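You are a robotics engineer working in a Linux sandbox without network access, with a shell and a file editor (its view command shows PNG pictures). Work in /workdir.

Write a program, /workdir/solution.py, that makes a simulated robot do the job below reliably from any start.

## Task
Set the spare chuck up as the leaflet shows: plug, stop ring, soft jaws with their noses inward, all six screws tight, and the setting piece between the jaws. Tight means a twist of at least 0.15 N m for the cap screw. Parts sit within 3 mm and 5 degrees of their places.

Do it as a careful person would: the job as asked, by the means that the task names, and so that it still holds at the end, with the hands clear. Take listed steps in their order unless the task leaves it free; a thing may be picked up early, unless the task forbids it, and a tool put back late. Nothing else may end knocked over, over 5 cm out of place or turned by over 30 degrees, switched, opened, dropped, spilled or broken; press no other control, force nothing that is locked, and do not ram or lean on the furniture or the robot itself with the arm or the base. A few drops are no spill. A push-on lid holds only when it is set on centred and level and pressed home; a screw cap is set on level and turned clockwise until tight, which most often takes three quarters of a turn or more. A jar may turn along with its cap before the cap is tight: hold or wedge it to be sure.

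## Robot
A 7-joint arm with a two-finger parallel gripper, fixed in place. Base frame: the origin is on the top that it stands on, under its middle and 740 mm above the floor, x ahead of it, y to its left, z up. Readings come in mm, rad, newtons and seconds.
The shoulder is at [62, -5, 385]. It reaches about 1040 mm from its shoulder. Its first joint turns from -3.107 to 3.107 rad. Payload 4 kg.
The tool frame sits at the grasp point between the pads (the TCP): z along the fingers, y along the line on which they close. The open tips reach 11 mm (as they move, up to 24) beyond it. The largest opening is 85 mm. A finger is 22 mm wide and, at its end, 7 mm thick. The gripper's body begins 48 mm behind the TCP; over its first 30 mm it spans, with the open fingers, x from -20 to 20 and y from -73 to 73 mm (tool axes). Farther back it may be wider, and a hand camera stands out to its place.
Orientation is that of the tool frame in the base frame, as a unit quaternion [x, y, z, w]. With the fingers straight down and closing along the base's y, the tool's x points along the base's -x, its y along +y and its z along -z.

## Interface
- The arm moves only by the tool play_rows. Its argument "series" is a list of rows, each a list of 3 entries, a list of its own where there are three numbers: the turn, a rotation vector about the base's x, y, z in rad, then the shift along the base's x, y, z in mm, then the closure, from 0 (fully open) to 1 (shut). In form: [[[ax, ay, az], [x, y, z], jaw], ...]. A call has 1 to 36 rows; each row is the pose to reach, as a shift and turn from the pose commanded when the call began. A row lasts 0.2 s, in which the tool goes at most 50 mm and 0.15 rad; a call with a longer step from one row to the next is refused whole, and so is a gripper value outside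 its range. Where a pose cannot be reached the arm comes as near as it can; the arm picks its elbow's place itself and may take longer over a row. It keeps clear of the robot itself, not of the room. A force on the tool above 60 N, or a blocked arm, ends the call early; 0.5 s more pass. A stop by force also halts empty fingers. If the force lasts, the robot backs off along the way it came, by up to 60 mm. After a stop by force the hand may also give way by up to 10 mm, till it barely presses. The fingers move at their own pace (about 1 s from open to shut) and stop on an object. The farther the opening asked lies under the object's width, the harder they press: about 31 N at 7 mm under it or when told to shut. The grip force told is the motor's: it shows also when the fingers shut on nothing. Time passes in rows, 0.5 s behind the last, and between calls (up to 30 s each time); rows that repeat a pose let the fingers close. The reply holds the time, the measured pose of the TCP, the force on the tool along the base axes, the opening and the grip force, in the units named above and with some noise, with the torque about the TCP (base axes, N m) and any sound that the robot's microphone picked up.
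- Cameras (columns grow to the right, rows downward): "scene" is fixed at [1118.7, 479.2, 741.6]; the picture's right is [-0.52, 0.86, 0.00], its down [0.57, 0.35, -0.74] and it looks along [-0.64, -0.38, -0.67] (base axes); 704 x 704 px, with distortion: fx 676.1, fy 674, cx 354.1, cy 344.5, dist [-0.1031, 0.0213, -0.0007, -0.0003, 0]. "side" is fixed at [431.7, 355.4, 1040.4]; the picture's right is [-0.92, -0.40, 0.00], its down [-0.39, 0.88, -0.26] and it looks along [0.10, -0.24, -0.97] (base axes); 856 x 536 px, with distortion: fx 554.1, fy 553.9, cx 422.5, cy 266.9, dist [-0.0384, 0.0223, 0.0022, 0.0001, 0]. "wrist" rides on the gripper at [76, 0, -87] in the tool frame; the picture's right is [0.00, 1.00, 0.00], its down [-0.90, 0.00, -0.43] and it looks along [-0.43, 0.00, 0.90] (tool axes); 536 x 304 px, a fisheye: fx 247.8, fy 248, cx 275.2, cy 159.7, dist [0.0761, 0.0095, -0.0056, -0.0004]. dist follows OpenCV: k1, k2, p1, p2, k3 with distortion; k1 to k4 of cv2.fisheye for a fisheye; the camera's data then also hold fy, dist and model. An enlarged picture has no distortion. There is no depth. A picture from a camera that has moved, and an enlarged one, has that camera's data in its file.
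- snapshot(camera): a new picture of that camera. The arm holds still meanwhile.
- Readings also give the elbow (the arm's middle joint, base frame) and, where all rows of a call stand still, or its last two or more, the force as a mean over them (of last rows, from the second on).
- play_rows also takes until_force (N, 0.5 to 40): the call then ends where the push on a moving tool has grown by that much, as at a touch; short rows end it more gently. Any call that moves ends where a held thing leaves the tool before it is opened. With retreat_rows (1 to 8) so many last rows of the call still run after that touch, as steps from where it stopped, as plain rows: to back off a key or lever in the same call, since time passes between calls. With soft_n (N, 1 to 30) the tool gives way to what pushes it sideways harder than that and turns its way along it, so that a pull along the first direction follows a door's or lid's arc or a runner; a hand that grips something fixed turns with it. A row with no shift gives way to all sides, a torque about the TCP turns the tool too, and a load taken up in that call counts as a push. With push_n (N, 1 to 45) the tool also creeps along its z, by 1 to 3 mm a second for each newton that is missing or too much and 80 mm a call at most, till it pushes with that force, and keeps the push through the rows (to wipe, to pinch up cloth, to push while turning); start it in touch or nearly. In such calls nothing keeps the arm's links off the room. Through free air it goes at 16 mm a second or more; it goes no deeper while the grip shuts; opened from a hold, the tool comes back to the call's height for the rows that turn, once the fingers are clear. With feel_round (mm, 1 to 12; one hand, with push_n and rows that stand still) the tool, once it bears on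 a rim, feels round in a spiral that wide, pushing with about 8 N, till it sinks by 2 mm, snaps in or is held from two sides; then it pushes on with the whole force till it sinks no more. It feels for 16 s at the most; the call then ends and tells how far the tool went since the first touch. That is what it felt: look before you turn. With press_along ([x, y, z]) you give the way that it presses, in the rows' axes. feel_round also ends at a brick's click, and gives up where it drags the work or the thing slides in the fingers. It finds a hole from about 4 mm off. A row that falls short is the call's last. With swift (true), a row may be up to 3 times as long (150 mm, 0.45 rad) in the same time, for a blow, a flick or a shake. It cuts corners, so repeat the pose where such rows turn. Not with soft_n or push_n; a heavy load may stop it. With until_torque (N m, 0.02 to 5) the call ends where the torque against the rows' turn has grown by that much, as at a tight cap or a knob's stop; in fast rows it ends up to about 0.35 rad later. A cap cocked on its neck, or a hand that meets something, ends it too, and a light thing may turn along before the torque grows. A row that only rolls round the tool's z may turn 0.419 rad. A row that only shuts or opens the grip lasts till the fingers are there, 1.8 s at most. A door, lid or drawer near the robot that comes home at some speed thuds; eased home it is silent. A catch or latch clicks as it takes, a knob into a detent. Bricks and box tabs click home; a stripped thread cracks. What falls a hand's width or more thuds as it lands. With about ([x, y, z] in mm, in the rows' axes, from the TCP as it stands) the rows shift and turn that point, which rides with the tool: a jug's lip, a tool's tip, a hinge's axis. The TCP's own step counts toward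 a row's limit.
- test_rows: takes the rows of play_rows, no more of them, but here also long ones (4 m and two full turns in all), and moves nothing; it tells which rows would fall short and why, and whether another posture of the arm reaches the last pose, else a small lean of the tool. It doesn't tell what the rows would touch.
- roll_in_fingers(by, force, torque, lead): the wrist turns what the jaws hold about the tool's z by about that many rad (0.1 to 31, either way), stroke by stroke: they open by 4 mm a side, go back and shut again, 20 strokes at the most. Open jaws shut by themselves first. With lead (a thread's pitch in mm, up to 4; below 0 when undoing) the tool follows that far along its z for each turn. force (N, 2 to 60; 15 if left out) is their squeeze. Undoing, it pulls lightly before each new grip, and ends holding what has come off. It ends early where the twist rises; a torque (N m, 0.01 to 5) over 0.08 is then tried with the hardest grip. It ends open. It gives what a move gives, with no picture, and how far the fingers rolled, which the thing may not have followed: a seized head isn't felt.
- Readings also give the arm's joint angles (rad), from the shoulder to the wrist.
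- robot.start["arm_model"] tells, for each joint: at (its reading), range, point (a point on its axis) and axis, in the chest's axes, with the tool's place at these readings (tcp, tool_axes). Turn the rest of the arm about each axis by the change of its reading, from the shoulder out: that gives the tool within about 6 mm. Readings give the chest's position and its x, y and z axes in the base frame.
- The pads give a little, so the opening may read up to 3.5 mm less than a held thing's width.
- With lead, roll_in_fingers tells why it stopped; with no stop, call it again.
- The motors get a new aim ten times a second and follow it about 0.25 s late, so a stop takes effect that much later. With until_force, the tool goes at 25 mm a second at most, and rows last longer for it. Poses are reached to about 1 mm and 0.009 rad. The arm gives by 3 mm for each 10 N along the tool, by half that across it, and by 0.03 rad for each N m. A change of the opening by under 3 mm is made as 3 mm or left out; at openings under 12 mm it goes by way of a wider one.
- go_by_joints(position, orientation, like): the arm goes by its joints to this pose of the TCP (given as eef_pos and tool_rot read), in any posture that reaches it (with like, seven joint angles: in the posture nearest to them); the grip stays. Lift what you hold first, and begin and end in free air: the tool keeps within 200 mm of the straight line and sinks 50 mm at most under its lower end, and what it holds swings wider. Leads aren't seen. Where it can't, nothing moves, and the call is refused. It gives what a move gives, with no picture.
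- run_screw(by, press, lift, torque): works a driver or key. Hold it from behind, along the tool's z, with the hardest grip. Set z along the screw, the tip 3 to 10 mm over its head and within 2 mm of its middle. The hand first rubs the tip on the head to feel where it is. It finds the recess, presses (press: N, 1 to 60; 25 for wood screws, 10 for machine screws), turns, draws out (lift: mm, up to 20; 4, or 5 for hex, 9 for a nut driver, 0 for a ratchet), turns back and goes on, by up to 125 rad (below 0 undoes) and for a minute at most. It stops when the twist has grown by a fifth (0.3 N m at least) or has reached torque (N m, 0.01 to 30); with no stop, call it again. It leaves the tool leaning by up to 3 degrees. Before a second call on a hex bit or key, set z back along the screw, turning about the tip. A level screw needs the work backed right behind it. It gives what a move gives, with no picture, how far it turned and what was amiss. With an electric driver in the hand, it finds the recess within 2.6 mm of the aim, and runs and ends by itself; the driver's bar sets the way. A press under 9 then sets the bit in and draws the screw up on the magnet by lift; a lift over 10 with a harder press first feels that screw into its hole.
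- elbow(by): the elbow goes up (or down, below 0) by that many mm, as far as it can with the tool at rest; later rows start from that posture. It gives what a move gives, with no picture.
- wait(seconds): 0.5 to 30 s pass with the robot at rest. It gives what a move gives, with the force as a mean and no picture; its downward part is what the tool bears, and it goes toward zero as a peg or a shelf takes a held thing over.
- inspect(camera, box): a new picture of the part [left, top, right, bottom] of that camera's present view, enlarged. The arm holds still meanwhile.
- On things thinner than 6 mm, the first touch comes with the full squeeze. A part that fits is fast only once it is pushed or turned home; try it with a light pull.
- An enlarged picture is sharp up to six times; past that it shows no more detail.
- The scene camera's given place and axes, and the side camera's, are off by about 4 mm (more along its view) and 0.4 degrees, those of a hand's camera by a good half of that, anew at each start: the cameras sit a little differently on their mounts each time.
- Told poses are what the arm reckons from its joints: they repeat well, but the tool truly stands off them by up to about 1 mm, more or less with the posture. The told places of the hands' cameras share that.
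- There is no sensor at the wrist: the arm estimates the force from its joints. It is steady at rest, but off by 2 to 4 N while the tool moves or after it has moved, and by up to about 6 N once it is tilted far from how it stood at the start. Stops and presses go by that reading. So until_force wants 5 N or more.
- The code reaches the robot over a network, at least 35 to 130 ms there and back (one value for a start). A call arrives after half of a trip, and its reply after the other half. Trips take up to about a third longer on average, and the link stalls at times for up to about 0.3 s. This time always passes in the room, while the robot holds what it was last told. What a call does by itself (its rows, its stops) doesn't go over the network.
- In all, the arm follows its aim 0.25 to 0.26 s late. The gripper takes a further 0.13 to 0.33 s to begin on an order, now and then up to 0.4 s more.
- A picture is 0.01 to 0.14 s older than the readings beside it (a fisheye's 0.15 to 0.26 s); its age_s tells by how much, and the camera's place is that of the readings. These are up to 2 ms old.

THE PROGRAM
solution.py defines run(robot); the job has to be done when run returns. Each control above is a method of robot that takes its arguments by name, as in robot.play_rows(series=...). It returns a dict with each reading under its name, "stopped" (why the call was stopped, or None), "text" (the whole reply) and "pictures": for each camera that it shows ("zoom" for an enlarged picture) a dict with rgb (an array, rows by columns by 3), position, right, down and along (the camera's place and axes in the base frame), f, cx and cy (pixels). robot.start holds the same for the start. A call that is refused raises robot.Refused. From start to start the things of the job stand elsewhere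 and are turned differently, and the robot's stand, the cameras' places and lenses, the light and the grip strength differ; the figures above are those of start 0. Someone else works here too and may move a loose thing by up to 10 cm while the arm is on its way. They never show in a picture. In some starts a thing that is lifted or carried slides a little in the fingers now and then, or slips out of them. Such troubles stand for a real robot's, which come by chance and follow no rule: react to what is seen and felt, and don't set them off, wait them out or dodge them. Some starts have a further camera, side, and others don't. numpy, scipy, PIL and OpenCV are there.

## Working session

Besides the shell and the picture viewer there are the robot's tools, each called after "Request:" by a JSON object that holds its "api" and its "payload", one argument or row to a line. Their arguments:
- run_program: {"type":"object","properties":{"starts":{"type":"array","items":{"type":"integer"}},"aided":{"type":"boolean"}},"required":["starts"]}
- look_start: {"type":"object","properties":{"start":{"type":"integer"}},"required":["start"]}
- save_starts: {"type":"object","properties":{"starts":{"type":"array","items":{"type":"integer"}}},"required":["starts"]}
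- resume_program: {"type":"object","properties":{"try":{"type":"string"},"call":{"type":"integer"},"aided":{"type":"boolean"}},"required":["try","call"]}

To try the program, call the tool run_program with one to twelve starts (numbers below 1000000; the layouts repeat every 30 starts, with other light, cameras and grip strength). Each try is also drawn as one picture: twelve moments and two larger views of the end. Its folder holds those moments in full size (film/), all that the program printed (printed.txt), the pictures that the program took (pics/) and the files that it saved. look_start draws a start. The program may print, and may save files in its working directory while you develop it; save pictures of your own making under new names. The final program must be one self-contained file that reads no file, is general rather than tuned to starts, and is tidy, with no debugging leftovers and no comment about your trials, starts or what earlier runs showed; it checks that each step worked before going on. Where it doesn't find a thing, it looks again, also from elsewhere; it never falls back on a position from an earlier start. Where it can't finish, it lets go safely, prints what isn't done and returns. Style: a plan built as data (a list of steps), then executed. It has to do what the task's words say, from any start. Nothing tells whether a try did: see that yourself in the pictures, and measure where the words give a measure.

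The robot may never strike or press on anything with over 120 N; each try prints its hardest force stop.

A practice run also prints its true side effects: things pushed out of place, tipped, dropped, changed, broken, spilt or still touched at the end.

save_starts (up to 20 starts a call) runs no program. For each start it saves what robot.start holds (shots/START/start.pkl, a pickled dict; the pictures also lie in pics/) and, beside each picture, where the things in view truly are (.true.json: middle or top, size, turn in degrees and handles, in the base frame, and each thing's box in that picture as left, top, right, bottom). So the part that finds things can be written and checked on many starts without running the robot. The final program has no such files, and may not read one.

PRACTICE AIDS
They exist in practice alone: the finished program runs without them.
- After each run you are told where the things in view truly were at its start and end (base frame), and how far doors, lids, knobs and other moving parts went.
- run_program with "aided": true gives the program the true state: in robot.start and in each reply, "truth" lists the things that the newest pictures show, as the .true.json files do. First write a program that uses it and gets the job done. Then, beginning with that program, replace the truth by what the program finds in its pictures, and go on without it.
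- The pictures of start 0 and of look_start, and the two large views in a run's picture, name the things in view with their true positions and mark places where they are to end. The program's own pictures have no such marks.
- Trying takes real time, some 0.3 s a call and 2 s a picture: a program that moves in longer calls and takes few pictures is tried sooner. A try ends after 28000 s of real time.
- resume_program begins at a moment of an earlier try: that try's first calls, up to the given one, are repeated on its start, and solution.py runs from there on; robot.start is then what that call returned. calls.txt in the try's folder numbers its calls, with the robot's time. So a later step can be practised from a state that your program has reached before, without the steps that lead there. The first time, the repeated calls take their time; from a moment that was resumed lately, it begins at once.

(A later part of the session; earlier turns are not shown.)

```bash
cd /workdir && cat src/g_handling*
```

```text
# ---------------------------------------------------------------- handling

Load = namedtuple("Load", "stance hold")
OFFSETS = 0.9 * np.array([0 * X, X, -X, Y, -Y, 2 * X, -2 * X])


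class Mover:
    """Moves the hand and its load over the bench."""

    def __init__(self, robot):
        self.arm, self.bench = Arm(robot), Bench()
        self.home = self.arm.aim
        self.load = None
        self.astray = None                         # the last known place of a thing that has gone missing

    @property
    def held(self):
        """The pose of what the fingers hold."""
        return self.arm.tool @ inverse(self.load.hold.tool)

    def correct_hold(self, tool):
        """Takes in that the tool has this pose in the frame of the held thing."""
        self.load = self.load._replace(hold=self.load.hold._replace(tool=tool))

    def check_grip(self):
        if self.load and self.arm.opening < self.load.hold.width - 4:
            (stance, hold), self.astray, self.load = self.load, carry(self.held, self.load.stance.anchor), None
            self.arm.grip(hold.width + 7)
            raise Slip(f"the {stance.name} slipped out of the fingers")

    def expect_free(self, stopped):
        """Checks that a move met nothing and lost nothing."""
        if stopped:
            self.arm.rest()
        self.check_grip()
        if stopped:
            raise Trouble(f"the arm was stopped: {stopped}")

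    def outline(self):
        """Points all over the hand and its load, in the tool frame."""
        points = hand_points(self.arm.opening)
        if self.load:
            points = np.vstack([points, carry(inverse(self.load.hold.tool), self.load.stance.shape.points[::3])])
        return points

    def raised(self, tool, height, nearly=False):
        """The pose drawn back until the hand and its load are at that height, or None if that cannot be done.

        With `nearly` it will do if the arm comes as near to it as it can.
        """
        points, bodies, linkage = self.outline(), self.bench.bodies(), self.arm.linkage
        rise = height - carry(tool, points)[:, 2].min()
        if rise <= 2 or nearly:
            return tool if rise <= 2 else shifted(tool, rise * Z)
        inward = unit((linkage.shoulder - tool[:3, 3]) * (1, 1, 0))
        room = min(clearance(carry(tool, points), bodies) - 1, 5)
        for way in (Z, -tool[:3, 2], Z + 0.5 * inward, Z - 0.5 * inward):
            path = [shifted(tool, share * rise * way / max(way[2], 0.3)) for share in (0.25, 0.5, 0.75, 1)]
            if all(linkage.posture(step) is not None and clearance(carry(step, points), bodies) > room for step in path):
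                return path[-1]
        return None

    def free_between(self, first, last):
        """Whether a move from one set of joint angles to another keeps clear of everything."""
        points, bodies = self.outline(), self.bench.bodies()
        for share in np.linspace(0, 1, 6 + int(25 * np.abs(last - first).max())):
            hand = carry(self.arm.linkage.forward(first + share * (last - first)), points)
            if hand[:, 2].min() < 44 or clearance(hand, bodies) < 10:
                return False
        return True

    def ways(self, goal):
        """Ways to a pose or to one over it, the lowest and plainest first: where to rise to, and where to go from there."""
        halts = [pose(carry(self.bench.frame, (0, 60, 280)), hand_axes(yaw * DEG)) for yaw in range(0, 360, 60)]
        for nearly, between_ends in itertools.product((False, True), ([[]], [[halt] for halt in halts])):
            for height in (0, CARRYING_HEIGHT, 70, 100, 128, 150, 180, 230, 290, 350):
                start, end = self.raised(self.arm.aim, height, nearly), self.raised(goal, height)
                if start is not None and end is not None:
                    yield from ((start, [*halt, end]) for halt in between_ends)

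    def cross(self, goal):
        """Goes to a pose, or to one over it, no higher than it takes to pass what stands between."""
        arm = self.arm
        for start, poses in self.ways(goal):
            postures = [arm.linkage.posture(tool) for tool in poses]
            if all(joints is not None for joints in postures) and all(
                    map(self.free_between, [arm.linkage.follow(arm.joints, start), *postures], postures)):
                if start is not arm.aim:
                    self.expect_free(arm.move(start))
                for tool, joints in zip(poses, postures):
                    self.expect_free(arm.swing_to(tool, joints))
                return
        raise Trouble("there is no free way for the hand")

    def travel(self, goal):
        self.cross(goal)
        if gap(self.arm.aim, goal)[0] > 0.01:
            self.expect_free(self.arm.move(goal, rests=1))

    def bring(self, goal):
        """Travels with a load, low and over bare bench as far as may be, so that it would land flat if it slipped."""
        arm, (stance, hold) = self.arm, self.load
        middle = carry(inverse(hold.tool), stance.shape.middle)
        start, end = carry(arm.aim, middle), carry(goal, middle)
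        if np.linalg.norm((end - start)[:2]) > 80 and carry(self.held, stance.shape.corners)[:, 2].min() < 80:
            for place in self.bench.route(start, end, stance.half.max()):
                height = CARRYING_HEIGHT - carry(goal, self.outline())[:, 2].min()
                halt = shifted(goal, (place - end) * (1, 1, 0) + height * Z)
                if arm.linkage.posture(halt, spare=15) is not None:
                    self.cross(halt)
        self.travel(goal)

    def overlook(self, point, distance):
        """A wide picture of the bench round a point, from the hand's camera; None if the arm cannot get there."""
        arm, bodies, options = self.arm, self.bench.bodies(), []
        for tilt, yaw in itertools.product((25, 10, 40, -5), range(0, 360, 30)):
            camera = pose(axes=hand_axes(yaw * DEG, tilt * DEG)) @ arm.mount
            tool = pose(point - distance * camera[:3, 2], camera[:3, :3]) @ inverse(arm.mount)
            joints = arm.linkage.posture(tool, spare=15)
            if joints is not None and clearance(carry(tool, hand_points(85)), bodies, 25) >= 25:
                options.append((np.abs(joints - arm.joints).max() + abs(tilt - 25) / 10, tool))
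        if not options:
            return None
        self.travel(min(options, key=lambda option: option[0])[1])
        arm.grip(85)
        return arm.look(point, 0.65 * distance)


class Handler(Mover):
    """Finds, takes and sets down things."""

    def __init__(self, robot):
        super().__init__(robot)
        self.missing = {}                          # for each name, the last places where such a thing was lost
        self.hemmed_in = []                        # sightings that the hand cannot get at just now

    def close_look(self, sighting):
        return self.arm.look(carry(sighting.pose, sighting.stance.shape.middle), sighting.stance.shape.radius + 18)

    def search(self, name, point, distance):
        """Looks round a point from above and notes the thing if it is there, however it lies."""
        bench, bodies = self.bench, self.bench.bodies()
        point = np.array([*point[:2], min(terrain(point, bodies), FACE)])
        wide = self.overlook(point, distance)
        if wide is None:
            return
        for hole in bench.free_holes(name):
            if np.linalg.norm((anchor(hole) - point)[:2]) < 90:
                fit = pin_down(self.close_look(hole), hole.stance, footing(hole.stance, hole.pose), 5, bodies)
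                if fit.quality > SURE_FIT:
                    bench.note(Sighting(hole.stance, fit.pose, 1 + fit.quality))
                    return
        peaks = [peak for stance in stances_of(name) for peak in edge_peaks(wide, stance, point, 0.6 * distance, bodies)]
        tried, best = [], Sighting(None, None, FAIR_FIT)
        for peak in sorted(peaks, key=lambda peak: np.linalg.norm((anchor(peak) - point)[:2]) / 1500 - peak.score):
            if len(tried) == 7 or best.score > SURE_FIT + 0.1:
                break
            if bench.is_news(wide, peak) and all(np.linalg.norm((anchor(peak) - other)[:2]) > 16 for other in tried):
                tried.append(anchor(peak))
                view = self.close_look(peak)
                found = identify(view, peak, bodies)
                found = found._replace(score=found.score - 0.12 * bench.doubts(found))
                if found.score > best.score and bench.is_news(view, found):
                    best = found
        if best.stance:
            bench.note(best._replace(score=1 + best.score, fallen=True))

    def lookouts(self, name):
        """Points from which to look for a thing: where one was lost, its holder, then all over the bench."""
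        lost = self.missing.get(name, [])[::-1] + [anchor(hole) for hole in self.bench.free_holes(name)[:1]]
        spread = [carry(self.bench.frame, (x, y, 0)) for x in (0, 170, -170, 340, -340) for y in (130, -100)]
        return lost + sorted(spread, key=lambda point: min((np.linalg.norm(point - place) for place in lost), default=0))

    def dislodge(self, sighting):
        """Pushes a thing that the fingers cannot get round into the open."""
        arm = self.arm
        push = choose_push(arm.linkage, sighting, self.bench.bodies(without=[sighting]))
        if push:
            start, end = push
            arm.grip(0)
            self.travel(backed(start, STAND_OFF))
            self.bench.forget(sighting)
            if not arm.feel_to(start):
                arm.feel_to(end, force=10)
            self.astray = anchor(sighting) + (arm.tool - start)[:3, 3]
            self.expect_free(arm.move(backed(arm.aim, STAND_OFF)))

    def candidates(self, name):
        """Sightings of the thing, for as long as more can be found; one that has gone astray is sought first."""
        lookouts, pushes, self.hemmed_in = self.lookouts(name), 3, []
        while True:
            if self.astray is not None:
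                point, self.astray = self.astray, None
                self.missing[name] = [place for place in self.missing.get(name, []) if np.linalg.norm(place - point) > 60] + [point]
                self.search(name, point, 280)
            known = [seen for seen in self.bench.known(name) if not among(seen, self.hemmed_in)]
            if known:
                yield known[0]
            elif self.hemmed_in and pushes:
                pushes -= 1
                self.dislodge(self.hemmed_in.pop(0))
            elif lookouts:
                self.search(name, lookouts.pop(0), 340)
            else:
                return

    def disown(self, sighting):
        """Takes in that the thing is not as it was sighted."""
        self.bench.mistakes.append(sighting)
        self.astray = anchor(sighting)

    def examine(self, sighting):
        """A close look at a sighting, which is corrected, or dropped if the thing is not there."""
        stance, view = sighting.stance, self.close_look(sighting)
        self.bench.forget(sighting)
        bodies, fallen = self.bench.bodies(), sighting.fallen or stance in TOPPLED
        fit = pin_down(view, stance, footing(stance, sighting.pose), min(stance.half.min() + 1, 14), bodies)
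        found = Sighting(stance, fit.pose, fit.quality)
        if found.score < 0.85 if fallen else FAIR_FIT < found.score < SURE_FIT:
            found = max(found, identify(view, sighting, bodies), key=lambda seen: seen.score + 0.05 * (seen is found))
        if found.score < FAIR_FIT or not self.bench.is_news(view, found):
            self.disown(sighting)
            return None
        found = found._replace(score=1 + found.score, fallen=fallen)
        self.bench.note(found)
        return found

    def plan_hold(self, sighting, seat):
        """The thing's pose, a hold on it and the most direct target that the hold serves, or None."""
        arm, bench, bodies = self.arm, self.bench, self.bench.bodies(without=[sighting])

        def leads_on(target):
            there = Sighting(target.stance, target.place, 0)
            return choose_hold(arm.linkage, there, bench.advances(there, seat, arm.linkage), bodies, arm.aim) is not None

        direct, indirect = bench.advances(sighting, seat, arm.linkage), filter(leads_on, bench.clearings(sighting, arm.linkage))
        missed_before = sighting.stance.quarters and bench.doubts(sighting)
        targets = itertools.chain(indirect, direct) if missed_before else itertools.chain(direct, indirect)
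        return choose_hold(arm.linkage, sighting, targets, bodies, arm.aim)

    def approach(self, sighting, seat):
        """Brings the open hand over a thing. Gives its exact sighting, a hold and the target served, or None."""
        arm = self.arm
        for looks in range(5):
            plan = self.plan_hold(sighting, seat)
            if plan is None:
                self.hemmed_in.append(sighting)
                return None
            place, hold, target = plan
            stand_off = backed(place @ hold.tool, STAND_OFF)
            distance, angle = gap(arm.aim, stand_off)
            if looks and distance < 20 * looks and angle < 20 * DEG:
                self.bench.forget(sighting)
                return sighting._replace(pose=place), hold, target
            self.travel(stand_off)
            arm.grip(hold.opening)
            sighting = self.examine(sighting)
            if sighting is None:
                return None
        self.bench.forget(sighting)
        return None

    def take(self, sighting, hold):
        arm, stance = self.arm, sighting.stance
        tool = sighting.pose @ hold.tool
        if abs(arm.opening - hold.opening) > 3:
            arm.grip(hold.opening)
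        if gap(arm.aim, backed(tool, STAND_OFF))[1] > 3 * DEG:
            self.expect_free(arm.move(backed(tool, STAND_OFF)))
        touched = arm.feel_to(backed(tool, 32), tool)
        if not touched:
            arm.grip(0)
        if touched or not -3.5 < arm.opening - hold.width < 2:
            arm.grip(hold.opening)
            arm.move(backed(tool, STAND_OFF))
            self.disown(sighting)
            raise Trouble(f"the fingers did not get hold of the {stance.name}")
        self.load = Load(stance, hold._replace(tool=hold.tool @ pose((inverse(tool) @ arm.tool)[:3, 3] * (1, 0, 1))))
        lowest = carry(sighting.pose, stance.shape.corners)[:, 2].min()
        self.expect_free(arm.move(shifted(tool, np.clip(CARRYING_HEIGHT - lowest, 25, 40) * Z), speed=75))

    def fetch(self, name, seat):
        """Gets a thing of that name into the fingers, held so that it can be put on the seat."""
        if self.load and best_variant(self.arm.linkage, seat, self.load.hold, self.bench.bodies()) is not None:
            return seat
        if self.load:
            self.put_aside()
        for sighting in itertools.islice(self.candidates(name), 12):
            found = self.approach(sighting, seat)
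            if found:
                sighting, hold, target = found
                self.take(sighting, hold)
                if target.place is seat.place:
                    return target
                self.bench.note(Sighting(target.stance, self.set_down(target), 2, True))
        raise Trouble(f"no {name} was found that the hand can take")

    def put_aside(self):
        """Sets what the fingers hold down on a free spot."""
        linkage, (stance, hold) = self.arm.linkage, self.load
        for spot, other in itertools.product(self.bench.free_spots(Sighting(stance, self.held, 0), linkage), stances_of(stance.name)):
            target = Seat(other, level(*spot) @ other.rest, 24, 6, 6, 8)
            if best_variant(linkage, target, hold, self.bench.bodies()) is not None:
                self.bench.note(Sighting(other, self.set_down(target), 2, True))
                return

    def check_hold(self):
        """Measures how the thing lies in the fingers."""
        arm, stance = self.arm, self.load.stance
        view = arm.look(carry(self.held, stance.shape.middle), stance.shape.radius + 12)
        self.check_grip()
        fit, point = fit_in_fingers(view, stance.shape, self.held, arm.tool), carry(self.held, stance.anchor)
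        if fit.quality > FAIR_FIT:
            turn = rotvec((fit.pose @ inverse(self.held))[:3, :3])
            slide = likeliest_slide(view, point, carry(fit.pose, stance.anchor) - point, 45 / stance.shape.radius)
            place = shifted(turned(self.held, turn if np.linalg.norm(turn) > 2.5 * DEG else turn / 2, point), slide)
            self.correct_hold(inverse(place) @ arm.tool)

    def set_down(self, seat):
        """Puts what the fingers hold on the seat and lets go. Gives the pose meant."""
        arm, (stance, hold) = self.arm, self.load
        place = best_variant(arm.linkage, seat, hold, self.bench.bodies())
        if place is None:
            raise Trouble(f"the {stance.name} is not held so that it can be set down")

        def over(height, offset=np.zeros(3)):
            tool = shifted(place, height * Z) @ self.load.hold.tool
            return shifted(tool, rot((heading(tool[:3, 1]) - np.pi / 2) * Z) @ offset)

        try:
            self.bring(over(seat.entry + 13))
            for offset in OFFSETS:
                if stance is not KEY_IN_STAND:
                    self.check_hold()
                if arm.linkage.posture(over(seat.drop), spare=-2) is None:
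                    raise Trouble(f"the {stance.name} has turned in the fingers")
                self.expect_free(arm.move(over(seat.entry + 13, offset), over(seat.entry + 4, offset), speed=40, rests=1))
                arm.feel_to(over(seat.drop or -2.5, offset), force=8, speed=15)
                self.check_grip()
                if (self.held - place)[2, 3] < seat.drop + seat.play:
                    break
                self.expect_free(arm.move(over(seat.entry + 13, offset), rests=1))
            else:
                raise Trouble(f"the {stance.name} does not go into its place")
        except Slip:
            if np.linalg.norm((self.astray - carry(place, stance.anchor))[:2]) > 15:
                raise
        self.load = self.astray = None
        arm.grip(hold.width + 7)
        self.expect_free(arm.move(shifted(arm.aim, STAND_OFF * Z), rests=1))
        return place

    def confirm(self, seat, place):
        """Checks that a thing that was set down sits in its place; if it does not, it counts as loose again."""
        arm, shape, bodies = self.arm, seat.stance.shape, self.bench.bodies()
        for lift in (0, 25):
            if lift:
                self.expect_free(arm.move(shifted(arm.aim, lift * Z)))
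                arm.grip(85)
            view = self.close_look(Sighting(seat.stance, place, 1))
            guesses = [place, *best_guesses(view, shape, [place], grid(X, Y, 5, 0.7), 1.0, [*view.screens, *bodies])]
            fit = best_fit(refine(view, shape, guess, NEARLY_LEVEL, screens=bodies) for guess in guesses)
            miss, ray = (fit.pose - place)[:3, 3], unit(place[:3, 3] - view.eye)
            near = np.linalg.norm(miss - 0.6 * (miss @ ray) * ray) < seat.play
            if fit.quality > FAIR_FIT and near and angle_between(fit.pose[:3, 2], Z) < 3 * DEG:
                self.bench.fitted.append(Sighting(seat.stance, place, 2))
                return
        self.bench.note(Sighting(seat.stance, place, 2, True))
        raise Trouble(f"the {seat.stance.name} does not sit in its place")
```

```bash
cd /workdir && cat src/h_job* src/x_dev.py hooks.py
```

```text
# ---------------------------------------------------------------- the job

HEAD_LOOSE, HEAD_TIGHT = 111.3, 105.7              # heights of a screw's head, dropped in and tight
SOCKET, PITCH = 4.4, 1.25
STROKE = 246.5 * DEG                               # four flats of the socket and the key's play in it
PROOF = 32 * DEG                                   # a tight screw stops the key again within this turn
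SUNK = 1.7                                         # a tip that stops less than this over the socket's floor is in it
PHASES = np.array([0, 10, 20, 30, -10, -20]) * DEG
NUDGES = 0.9 * np.array([X, Y, -X, -Y])
TIGHTENING_TORQUE = 0.4


class Job(Handler):
    """The steps of the plan."""

    def __init__(self, robot):
        super().__init__(robot)
        self.chuck = self.key_seat = None
        self.key_sighted = False
        self.floors = {}                           # the heights of the sockets' floors, as last felt

    def wide_views(self):
        """Pictures of the whole bench: those of the start, then new ones with the hand in other places."""
        arm = self.arm
        for camera in arm.corrections:
            yield arm.view(arm.cameras[camera], camera)
        for turn in (0.4, -0.4):
            self.travel(level(0, 0, 60, turn) @ self.home)
            for camera in arm.corrections:
                yield arm.snapshot(camera)

    def spot(self, stance, centre, reach):
        """The pose of a fixture, from the first wide picture that shows it well."""
        for view in self.wide_views():
            seen = sightings(view, stance, centre, reach, self.bench.fixed)
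            if seen and seen[0].score > 0.25:
                return seen[0].pose
        raise Trouble(f"the {stance.name} is not in sight")

    def measure_chuck(self):
        """Finds the chuck and the leaflet, then measures the chuck and the hand's camera from four sides."""
        arm, bench = self.arm, self.bench
        bench.fixed = bench.fixed[:len(ROBOT_STAND)]
        middle = self.spot(CHUCK_BODY, np.zeros(3), 1000)[:3, 3] * (1, 1, 0)
        views = list(itertools.islice(self.wide_views(), len(arm.corrections)))
        leaflet = best_fit(find_leaflet(view, middle) for view in views).pose
        plate = pin_down(views[0], BASE_PLATE, level(*middle), 8, bench.fixed).pose
        if leaflet is None:
            raise Trouble("the leaflet is not in sight")
        front = max((*plate[:3, :2].T, *-plate[:3, :2].T), key=lambda way: way @ (middle - leaflet[:3, 3]))
        bench.frame = level(*middle, heading(front) - np.pi / 2)
        bench.fixed += [LEAFLET.at(leaflet), WALL.at(bench.frame)]

        outward, views, places = heading(middle - arm.linkage.shoulder), [], []
        for bearing in sorted((-60, -140, -220, -300), reverse=arm.joints[6] > 0):
            self.travel(pose(middle + 175 * Z, hand_axes(outward + bearing * DEG)))
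            views.append(arm.look(middle + 75 * Z, 100))
            guess = footing(WHOLE_CHUCK, places[0]) if places else level(*middle)
            places.append(pin_down(views[-1], WHOLE_CHUCK, guess, 12 if places else 22, turning=not places).pose)
            middle = places[0][:3, 3] * (1, 1, 0)
        self.chuck, mount, quality = calibrate(views, places, arm.mount)
        if quality < 0.5:
            raise Trouble("the chuck could not be measured")
        arm.mount, bench.frame[:2, 3] = mount, self.chuck[:2, 3]
        bench.fixed += CHUCK.bodies(self.chuck) + PLATE.bodies(bench.frame)[:1]

    def measure_holder(self, stance, content, holes):
        """Measures the screw block or the key's stand from close by; gives its bodies and what should stand in its holes."""
        def contents(place):
            return [Sighting(content, place @ level(*hole, 0) @ content.rest, 0.9) for hole in holes]

        rough = self.spot(stance, self.bench.frame[:3, 3], 600)
        self.overlook(rough[:3, 3] + 20 * Z, 280)
        screens = [body for seen in contents(rough) for body in content.shape.bodies(seen.pose)]
        fit = pin_down(self.close_look(Sighting(stance, rough, 1)), stance, rough, 12, screens)
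        if fit.quality < 0.3:
            raise Trouble(f"the {stance.name} could not be measured")
        return stance.shape.bodies(fit.pose), contents(fit.pose)

    def find_parts(self):
        """Sets the fixed cameras right by the chuck and notes where the parts are."""
        arm, bench = self.arm, self.bench
        for camera in arm.corrections:
            fit = pin_down(View(arm.cameras[camera]), WHOLE_CHUCK, footing(WHOLE_CHUCK, self.chuck), 18, turning=False)
            arm.corrections[camera] = (self.chuck - fit.pose)[:3, 3] * (fit.quality > FAIR_FIT)
        block, screws = self.measure_holder(SCREW_BLOCK, SCREW_IN_BLOCK, BLOCK_HOLES)
        stand, keys = self.measure_holder(STAND, KEY_IN_STAND, [(0, 0)])
        self.key_seat = Seat(KEY_IN_STAND, keys[0].pose, 1, 34, 0, 17)
        bench.fixed += block + stand
        bench.in_holes, bench.loose = screws + keys, screws + keys
        bench.scan(next(self.wide_views()), AS_LAID_OUT)

    def fit_part(self, seat):
        seat = self.fetch(seat.stance.name, seat._replace(place=self.chuck @ seat.place))
        self.confirm(seat, self.set_down(seat))

    def key_at(self, tip, yaw):
        """The tool's pose that holds the key upright with its tip there."""
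        return level(*tip, yaw) @ self.load.hold.tool

    def take_key(self):
        """Gets the key into the fingers from its stand, unless it is there, and makes sure where its tip is."""
        while not self.load or self.load.stance is not KEY_IN_STAND:
            self.key_sighted = False
            seat = self.fetch("key", self.key_seat._replace(turns=24))
            if self.load.stance is not KEY_IN_STAND:
                self.bench.note(Sighting(KEY_IN_STAND, self.set_down(seat), 2, True))
        if not self.key_sighted:
            self.sight_key()
            self.key_sighted = True

    def sight_key(self):
        """Measures how the key lies in the fingers: from the side, half a turn apart, so that the camera's errors cancel."""
        arm, here, bodies = self.arm, self.held[:3, 3], self.bench.bodies()
        eye = camera_pose(arm.cameras["scene"])[:3, 3]

        def poses(tip, aside):
            yaw = heading(eye - tip) + np.pi / 2 + aside * DEG
            return sorted((self.key_at(tip, yaw + half) for half in (0, np.pi)), key=lambda tool: gap(tool, arm.aim)[1])

        for tip in (np.array([*here[:2], terrain(circle(here, 20)[0], bodies).max() + 18]), carry(self.chuck, 135 * Z)):
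            aside = cheapest((0, 25, -25), lambda aside: abs(aside) / 6, lambda aside: sum(strain(arm.linkage, tool) for tool in poses(tip, aside)))
            measured = []
            for tool in poses(tip, aside) if aside is not None else ():
                self.travel(tool)
                view = arm.look(carry(self.held, 55 * Z), 75, "scene")
                view.screens = hand_screens(arm.opening, arm.tool)
                fit = fit_in_fingers(view, KEY, self.held, arm.tool)
                if fit.quality > 0.35:
                    measured.append(inverse(fit.pose) @ arm.tool)
            if len(measured) == 2:
                self.correct_hold(between(*measured, 0.5))
                return
        raise Trouble("the key cannot be made out in the fingers")

    def lower_key(self, point, yaw, hover, depth):
        """Lowers the key's tip from over a point until it touches; gives how far over the point that was."""
        arm = self.arm
        lifted = shifted(arm.aim, max(point[2] + hover - self.held[2, 3], 0) * Z)
        self.expect_free(arm.move(lifted, lifted, self.key_at(point + hover * Z, yaw), rests=1))
        touched = arm.feel_to(self.key_at(point - depth * Z, yaw), force=6, speed=15)
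        self.check_grip()
        if not touched:
            raise Trouble("the key's tip meets nothing")
        return self.held[2, 3] - point[2]

    def touch_off(self, ledge, yaw):
        """Measures how far the key stands out of the fingers, by a touch on a jaw."""
        self.correct_hold(level(0, 0, self.lower_key(ledge, yaw, 22, 12)) @ self.load.hold.tool)

    def tap(self, floor, yaw):
        """Lowers the key into a socket with its floor there; gives how far over that the tip was stopped."""
        return self.lower_key(floor, yaw, max(floor[2] + SOCKET, JAW_TOP) + 3 - floor[2], 5)

    def engage(self, floor, yaw, ledge, in_step):
        """Taps until the key sinks into the socket; gives the place of its tip and its yaw there."""
        height = self.tap(floor, yaw) if in_step else np.inf
        if height < SUNK:
            return floor + height * Z, yaw
        for phases in (PHASES, PHASES + 5 * DEG) * 3:
            self.touch_off(ledge, yaw)
            heights = []
            for nudge, phase in [*((0, phase) for phase in phases), *((nudge, 0) for nudge in NUDGES)]:
                heights.append(self.tap(floor + nudge, yaw + phase))
                if heights[-1] < SUNK:
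                    return floor + nudge + heights[-1] * Z, yaw + phase
                if heights[-1] > SOCKET + 1.6:
                    break
            else:
                nudged = heights[-len(NUDGES):]
                if np.ptp(nudged) > 0.8:
                    floor = floor + 0.7 * NUDGES[np.argmin(nudged)]
                else:
                    self.sight_key()
                    self.bring(self.key_at(ledge + 22 * Z, yaw))
        raise Trouble("the key does not find the socket")

    def regrip_key(self, floor, yaw):
        """Takes a fresh grip on a key that has slid down in the fingers, while it stands in the socket."""
        arm, hold = self.arm, self.load.hold
        slid = hold.tool[2, 3] - holds(KEY_IN_STAND)[0].tool[2, 3]
        if slid > 5:
            start = arm.tool
            arm.grip(hold.width + 4)
            arm.move(shifted(self.key_at(floor, yaw), -slid * Z), speed=50, rests=1)
            arm.grip(0)
            self.correct_hold(level(0, 0, (arm.tool - start)[2, 3]) @ hold.tool)
            self.check_grip()

    def turn_key(self, floor, yaw, start, end, step):
        """Turns the key in the socket from one angle towards another; gives the angle reached and whether the twist rose."""
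        turns = np.linspace(start, end, 1 + round((end - start) / step))[1:]
        poses = [self.key_at(floor - PITCH * turn / (2 * np.pi) * Z, yaw - turn) for turn in turns]
        stopped = self.arm.play(poses, until_torque=TIGHTENING_TORQUE)
        self.check_grip()
        return ((yaw - heading(self.held[:3, 0]) + 0.5) % (2 * np.pi) - 0.5 if stopped else end), bool(stopped)

    def tighten(self, spot, ledge):
        """Turns a screw in, stroke by stroke, until the twist rises twice running with its head down on the jaw."""
        self.take_key()
        self.key_sighted = False
        arm, ledge, in_step = self.arm, carry(self.chuck, ledge), False
        floor = carry(self.chuck, (*spot, self.floors.get(spot, HEAD_LOOSE - SOCKET)))
        yaw = heading(floor - arm.linkage.shoulder) + np.pi - heading(-self.load.hold.tool[:3, 0]) + 100 * DEG
        self.bring(self.key_at(ledge + 22 * Z, yaw))
        for _ in range(14):
            floor, yaw = self.engage(floor, yaw, ledge, in_step)
            self.regrip_key(floor, yaw)
            turn, tight = self.turn_key(floor, yaw, 0, STROKE, 8.2 * DEG)
            in_step = not tight
            if tight:
                turn, tight = self.turn_key(floor, yaw, turn, turn + PROOF, 4 * DEG)
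            floor[2] = self.floors[spot] = floor[2] - PITCH * turn / (2 * np.pi)
            if tight and floor[2] < HEAD_TIGHT - SOCKET + 1.2:
                self.expect_free(arm.move(shifted(arm.aim, 28 * Z), speed=60))
                self.key_sighted = True
                return
            back = [self.key_at(floor + (SOCKET + 3) * Z, yaw - left) for left in np.arange(0, turn, 8.2 * DEG)[::-1]]
            self.expect_free(arm.play([shifted(arm.aim, (SOCKET + 3) * Z)] * 2 + back))
        raise Trouble("the screw does not get tight")

    def return_key(self):
        self.take_key()
        self.key_sighted = False
        fits = best_variant(self.arm.linkage, self.key_seat, self.load.hold, self.bench.bodies()) is not None
        seat = self.key_seat if fits else self.key_seat._replace(turns=2)
        self.confirm(seat, self.set_down(seat))

    def withdraw(self):
        clear = self.raised(self.arm.aim, 200)
        self.travel(self.home if clear is None else clear)

    def give_up(self):
        """Puts down what the fingers hold and takes the hand clear."""
        with contextlib.suppress(Trouble):
            if self.load and self.load.stance is KEY_IN_STAND:
                self.set_down(self.key_seat._replace(turns=2))
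        with contextlib.suppress(Trouble):
            if self.load:
                self.put_aside()
        with contextlib.suppress(Trouble):
            self.withdraw()


PIECE_UP, RING_UP, JAW_UP, PLUG_UP = AS_LAID_OUT
JAW_PLACES = [level(0, 0, 0, third) @ level(JAW_RADIUS, 0, MASTER_TOP) for third in THIRDS]
SCREW_SPOTS = [(tuple(carry(place, (x, 0, 0))[:2]), carry(place, (np.mean(JAW_HOLES), 0, JAW_TOP - MASTER_TOP)))
               for place in JAW_PLACES for x in JAW_HOLES]

Step = namedtuple("Step", "what action arguments", defaults=[()])
PLAN = [
    Step("find and measure the chuck", Job.measure_chuck),
    Step("find the parts", Job.find_parts),
    Step("put the plug in the bore", Job.fit_part, [Seat(PLUG_UP, level(0, 0, 54), 24, 16, 0, 2.5)]),
    Step("put the stop ring on the plug", Job.fit_part, [Seat(RING_UP, level(0, 0, FACE), 24, 14, 5, 2.5)]),
    *[Step(f"set soft jaw {number}, nose inward", Job.fit_part, [Seat(JAW_UP, place, 1, 3, 0, 1.7)])
      for number, place in enumerate(JAW_PLACES, 1)],
    *[Step(f"put in screw {number}", Job.fit_part, [Seat(SCREW_IN_BLOCK, level(*spot, HEAD_LOOSE - 33), 24, 29, 7, 3)])
      for number, (spot, _) in enumerate(SCREW_SPOTS, 1)],
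    Step("take the key", Job.take_key),
    *[Step(f"tighten screw {number}", Job.tighten, spots) for number, spots in enumerate(SCREW_SPOTS, 1)],
    Step("put the key back in its stand", Job.return_key),
    Step("put the setting piece between the jaws", Job.fit_part, [Seat(PIECE_UP, level(0, 0, 86), 24, 21, 0, 2.5)]),
    Step("take the hand clear", Job.withdraw),
]
TRIES = 10


def run(robot):
    job = Job(robot)
    for index, step in enumerate(PLAN):
        for _ in range(TRIES):
            try:
                step.action(job, *step.arguments)
                break
            except Trouble as trouble:
                print(f"Trying to {step.what}: {trouble}.")
        else:
            job.give_up()
            print("Not done:", "; ".join(left.what for left in PLAN[index:]))
            return
    print("The chuck is set up.")

# dev hooks
import pickle, time, sys
np.set_printoptions(precision=2, suppress=True, linewidth=190)
_count = [0]
def overlay(v, sh, T, screens=(), k=1.0):
    im = cv2.resize((255*(v.rgb[:, :, ::-1]/255.)**.7).astype(np.uint8), None, fx=k, fy=k, interpolation=cv2.INTER_CUBIC)
    for u in (v.project(carry(T, sh.visible(T, v.eye, [*v.screens, *screens])[0]))+.5)*k-.5:
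        cv2.circle(im, tuple(int(x) for x in np.clip(np.round(u), -9999, 9999)), 1, (0, 255, 0), -1)
    return im
def show(tag, v, sh, T, screens=()):
    _count[0] += 1
    cv2.imwrite('o%03d_%s.jpg' % (_count[0], tag.replace(' ', '_')), overlay(v, sh, T, screens))
    return _count[0]
def brief(T): return '%s rv%s' % (T[:3, 3].round(2), np.degrees(rotvec(T[:3, :3])).round(1))
def hand(T): return '%s yaw%.0f tilt%.0f' % (T[:3, 3].round(1), np.degrees(heading(T[:3, 1])) - 90, np.degrees(np.arcsin(-T[2, 0])))
SHAPES = {id(v): k for k, v in list(globals().items()) if isinstance(v, Shape)}

# dev run hooks
_calls = [0]; _fits = []; _job = [None]; _print = print
_log = open('log.txt', 'w', buffering=1)
def log(*a): _print(*a, file=_log)
def print(*a): log(*a); _print(' '.join(a)[:110])
_call = Arm.call
def call(self, control, aim, **a):
    r = _call(self, control, aim, **a); g = self.reading; _calls[0] += 1
    extra = [l[:60] for l in g['text'].split('\n') if any(w in l.lower() for w in ('sound', 'hear', 'thud', 'click', 'crack'))]
    log('    #%d t%.1f %s%s %s e%s F%s Mz%.2f w%.1f q3,7%s %s %s' % (_calls[0], g['time_s'], control[:4], len(a.get('series', ())) or '', hand(self.tool), (self.tool - aim)[:3, 3].round(1), g['force'], g['moment'][2], g['grip_width'], self.joints[[2, 6]].round(1), (r or '')[:70], extra or ''))
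    return r
Arm.call = call
_view = Arm.view
def view(self, picture, camera):
    _calls[0] += picture is not self.cameras[camera]; v = _view(self, picture, camera); v.n = _calls[0]; return v
Arm.view = view
_named = {k: v for k, v in list(globals().items()) if isinstance(v, (Shape, Stance))}
_named.update({'%s%d' % (k, i): s for k in ('TOPPLED',) for i, s in enumerate(globals()[k])})
_ids = {id(v): k for k, v in _named.items()}
_classes = {k: v for k, v in list(globals().items()) if isinstance(v, type) and v.__module__ == __name__}
class _P(pickle.Pickler):
    def persistent_id(self, o):
        if type(o).__name__ == 'Robot': return 'robot'
        if isinstance(o, type) and _classes.get(o.__name__) is o: return 'class ' + o.__name__
        return _ids.get(id(o))
def record(tag, v, **k):
    a = _job[0].arm
    if hasattr(v, 'n'): _fits.append(dict(tag=tag, jpg=cv2.imencode('.png', v.rgb)[1], pose=v.pose, focal=v.focal, centre=v.centre, tool=a.tool, opening=a.opening, n=v.n, **k))
def keep(tag, v, sh, guess, fit, screens, note=''):
    n = show('%s_%s' % (tag, SHAPES.get(id(sh))), v, sh, fit[0], screens); a = _job[0].arm
    R = a.tool[:3, :3] if tag in ('check_hold', 'sight_key') else np.eye(3)
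    log('  o%03d %s %s q%.2f at %s d%s dr%s %s' % (n, tag, SHAPES.get(id(sh)), fit[1], brief(fit[0]), R.T @ (carry(fit[0], sh.middle) - carry(guess, sh.middle)), np.degrees(R.T @ rotvec(fit[0][:3, :3] @ guess[:3, :3].T)).round(1), note))
    record(tag, v, shape=SHAPES.get(id(sh)), guess=guess, fit=tuple(fit), bodies=[b.corners.astype(np.float32) for b in screens])
_refine = refine
def refine(view, shape, guess, *a, **k):
    fit = _refine(view, shape, guess, *a, **k); f = sys._getframe(1); who = f.f_code.co_name
    if who == 'examine': keep('examine6', view, shape, guess, fit, k.get('screens', ()))
    return fit
_bf = best_fit
def best_fit(fits):
    fit = _bf(fits); f = sys._getframe(1)
    if f.f_code.co_name == 'confirm': L = f.f_locals; keep('confirm', L['view'], L['shape'], L['place'], fit, L['bodies'], 'gap %.1f' % gap(fit.pose, L['place'])[0])
    return fit
_pin = pin_down
def pin_down(view, stance, guess, reach, screens=(), **k):
    fit = _pin(view, stance, guess, reach, screens, **k); who = sys._getframe(1).f_code.co_name
    if who != 'sightings': keep(who, view, stance.shape, guess @ stance.rest, fit, screens)
    return fit
def _wrapfit(fn):
    def f(view, s, bodies, *a):
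        t = time.process_time(); r = fn(view, s, bodies, *a)
        keep(fn.__name__, view, s.stance.shape, s.pose, (r.pose, r.score), bodies, '%s<-%s %.2f cpu%.1f' % (_ids[id(r.stance)], _ids[id(s.stance)], s.score, time.process_time() - t)); _fits[-1]['stance'] = _ids[id(s.stance)]; return r
    return f
level_fit, leaning_fit = _wrapfit(level_fit), _wrapfit(leaning_fit)
_ep = edge_peaks
def edge_peaks(view, stance, centre, reach, bodies):
    t = time.process_time(); r = _ep(view, stance, centre, reach, bodies)
    log('  peaks', _ids[id(stance)], 'cpu%.1f' % (time.process_time() - t), ['%s %.2f' % (anchor(p).round(), p.score) for p in sorted(r, key=lambda p: -p.score)[:4]])
    if stance is stances_of(stance.name)[0]:
        _count[0] += 1; cv2.imwrite('o%03d_overlook.jpg' % _count[0], view.rgb[..., ::-1]); record('overlook', view, shape=stance.name, point=centre, reach=reach, bodies=[b.corners.astype(np.float32) for b in bodies])
    return r
_fif = fit_in_fingers
def fit_in_fingers(view, shape, expected, tool):
    fit = _fif(view, shape, expected, tool); keep(sys._getframe(1).f_code.co_name, view, shape, expected, fit, ()); return fit
_cal = calibrate
def calibrate(*a):
    r = _cal(*a); log('  chuck', brief(r[0]), 'mount', brief(r[1]), 'q%.2f' % r[2]); return r
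_scan = Bench.scan
def scan(self, view, stances, *a):
    t = time.process_time(); _scan(self, view, stances, *a)
    log('  scan %.1fs' % (time.process_time() - t), ['%s %s %.2f' % (_ids[id(s.stance)], s.pose[:2, 3].round(), s.score) for s in self.loose if s.stance is not SCREW_IN_BLOCK])
Bench.scan = scan
_ph = Handler.plan_hold
def plan_hold(self, s, seat):
    t = time.process_time(); r = _ph(self, s, seat)
    log('  plan', _ids[id(s.stance)], r and ('w%.0f %s -> %s %s drop%d' % (r[1].width, hand(r[0] @ r[1].tool), _ids[id(r[2].stance)], r[2].place[:3, 3].round(), r[2].drop)), 'cpu%.1f' % (time.process_time() - t)); return r
Handler.plan_hold = plan_hold
_cp = choose_push
def choose_push(*a):
    t = time.process_time(); r = _cp(*a); log('  push', r and (hand(r[0]), r[1][:3, 3].round()), 'cpu%.1f' % (time.process_time() - t)); return r
_lk = Job.lower_key
def lower_key(self, point, yaw, hover, depth):
    d = _lk(self, point, yaw, hover, depth); log('  %s %s yaw %.0f height %.1f' % ('touch_off' if hover == 22 else 'tap', point, np.degrees(yaw), d)); return d
Job.lower_key = lower_key
_swing = Arm.swing_to; _rng = [None]; _drop = [None]
def swing_to(self, goal, joints, *a):
    job = _job[0]
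    if _drop[0] is not None and job.load:
        length = gap(self.aim, goal)[0]
        if length > _drop[0]:
            q = self.joints + (joints - self.joints) * _drop[0] / length; _drop[0] = None
            _swing(self, self.linkage.forward(q), q); log('  DEV DROP at', job.held[:3, 3].round()); self.grip(job.load.hold.width + 8); self.grip(0); return 'dev drop'
        _drop[0] -= length
    return _swing(self, goal, joints, *a)
Arm.swing_to = swing_to
_take = Handler.take
def take(self, s, hold):
    _take(self, s, hold); name = s.stance.name; D = globals().get('DROPS', {})
    if _rng[0] is None: _rng[0] = np.random.default_rng(int(self.arm.cameras['scene']['rgb'].sum()) + globals().get('SEED', 0))
    _drop[0] = _rng[0].uniform(0, globals().get('DROP_SPAN', 330)) if not s.fallen and _rng[0].random() < D.get(name, 0) else None
Handler.take = take
def logged(step):
    def action(job, *a):
        _job[0] = job; log('== %s  (call %d, t %.0f, wall %.0f)' % (step.what, _calls[0], job.arm.reading['time_s'], time.time() - _t0))
        with open('state%03d.pkl' % _calls[0], 'wb') as f: _P(f).dump((step.what, job))
        step.action(job, *a)
    return step._replace(action=action)
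_t0 = time.time()
if 'SKIP' in globals(): PLAN = [s for s in PLAN if not any(w in s.what for w in SKIP)]
PLAN = [logged(s) for s in PLAN]
_run = run
def run(robot):
    global PLAN, Job
    if 'RESUME' in globals():
        class U(pickle.Unpickler):
            def persistent_load(self, k): return robot if k == 'robot' else _classes[k[6:]] if k.startswith('class ') else _named[k]
        what, job = U(open('/workdir/runs/%s/state%03d.pkl' % RESUME, 'rb')).load(); _calls[0] = RESUME[1]
        PLAN = PLAN[[s.what for s in PLAN].index(what):]; Job = lambda robot: job
    try: _run(robot)
    finally: pickle.dump(_fits, open('fits.pkl', 'wb')); log('wall', time.time() - _t0, 'cpu', time.process_time())
```

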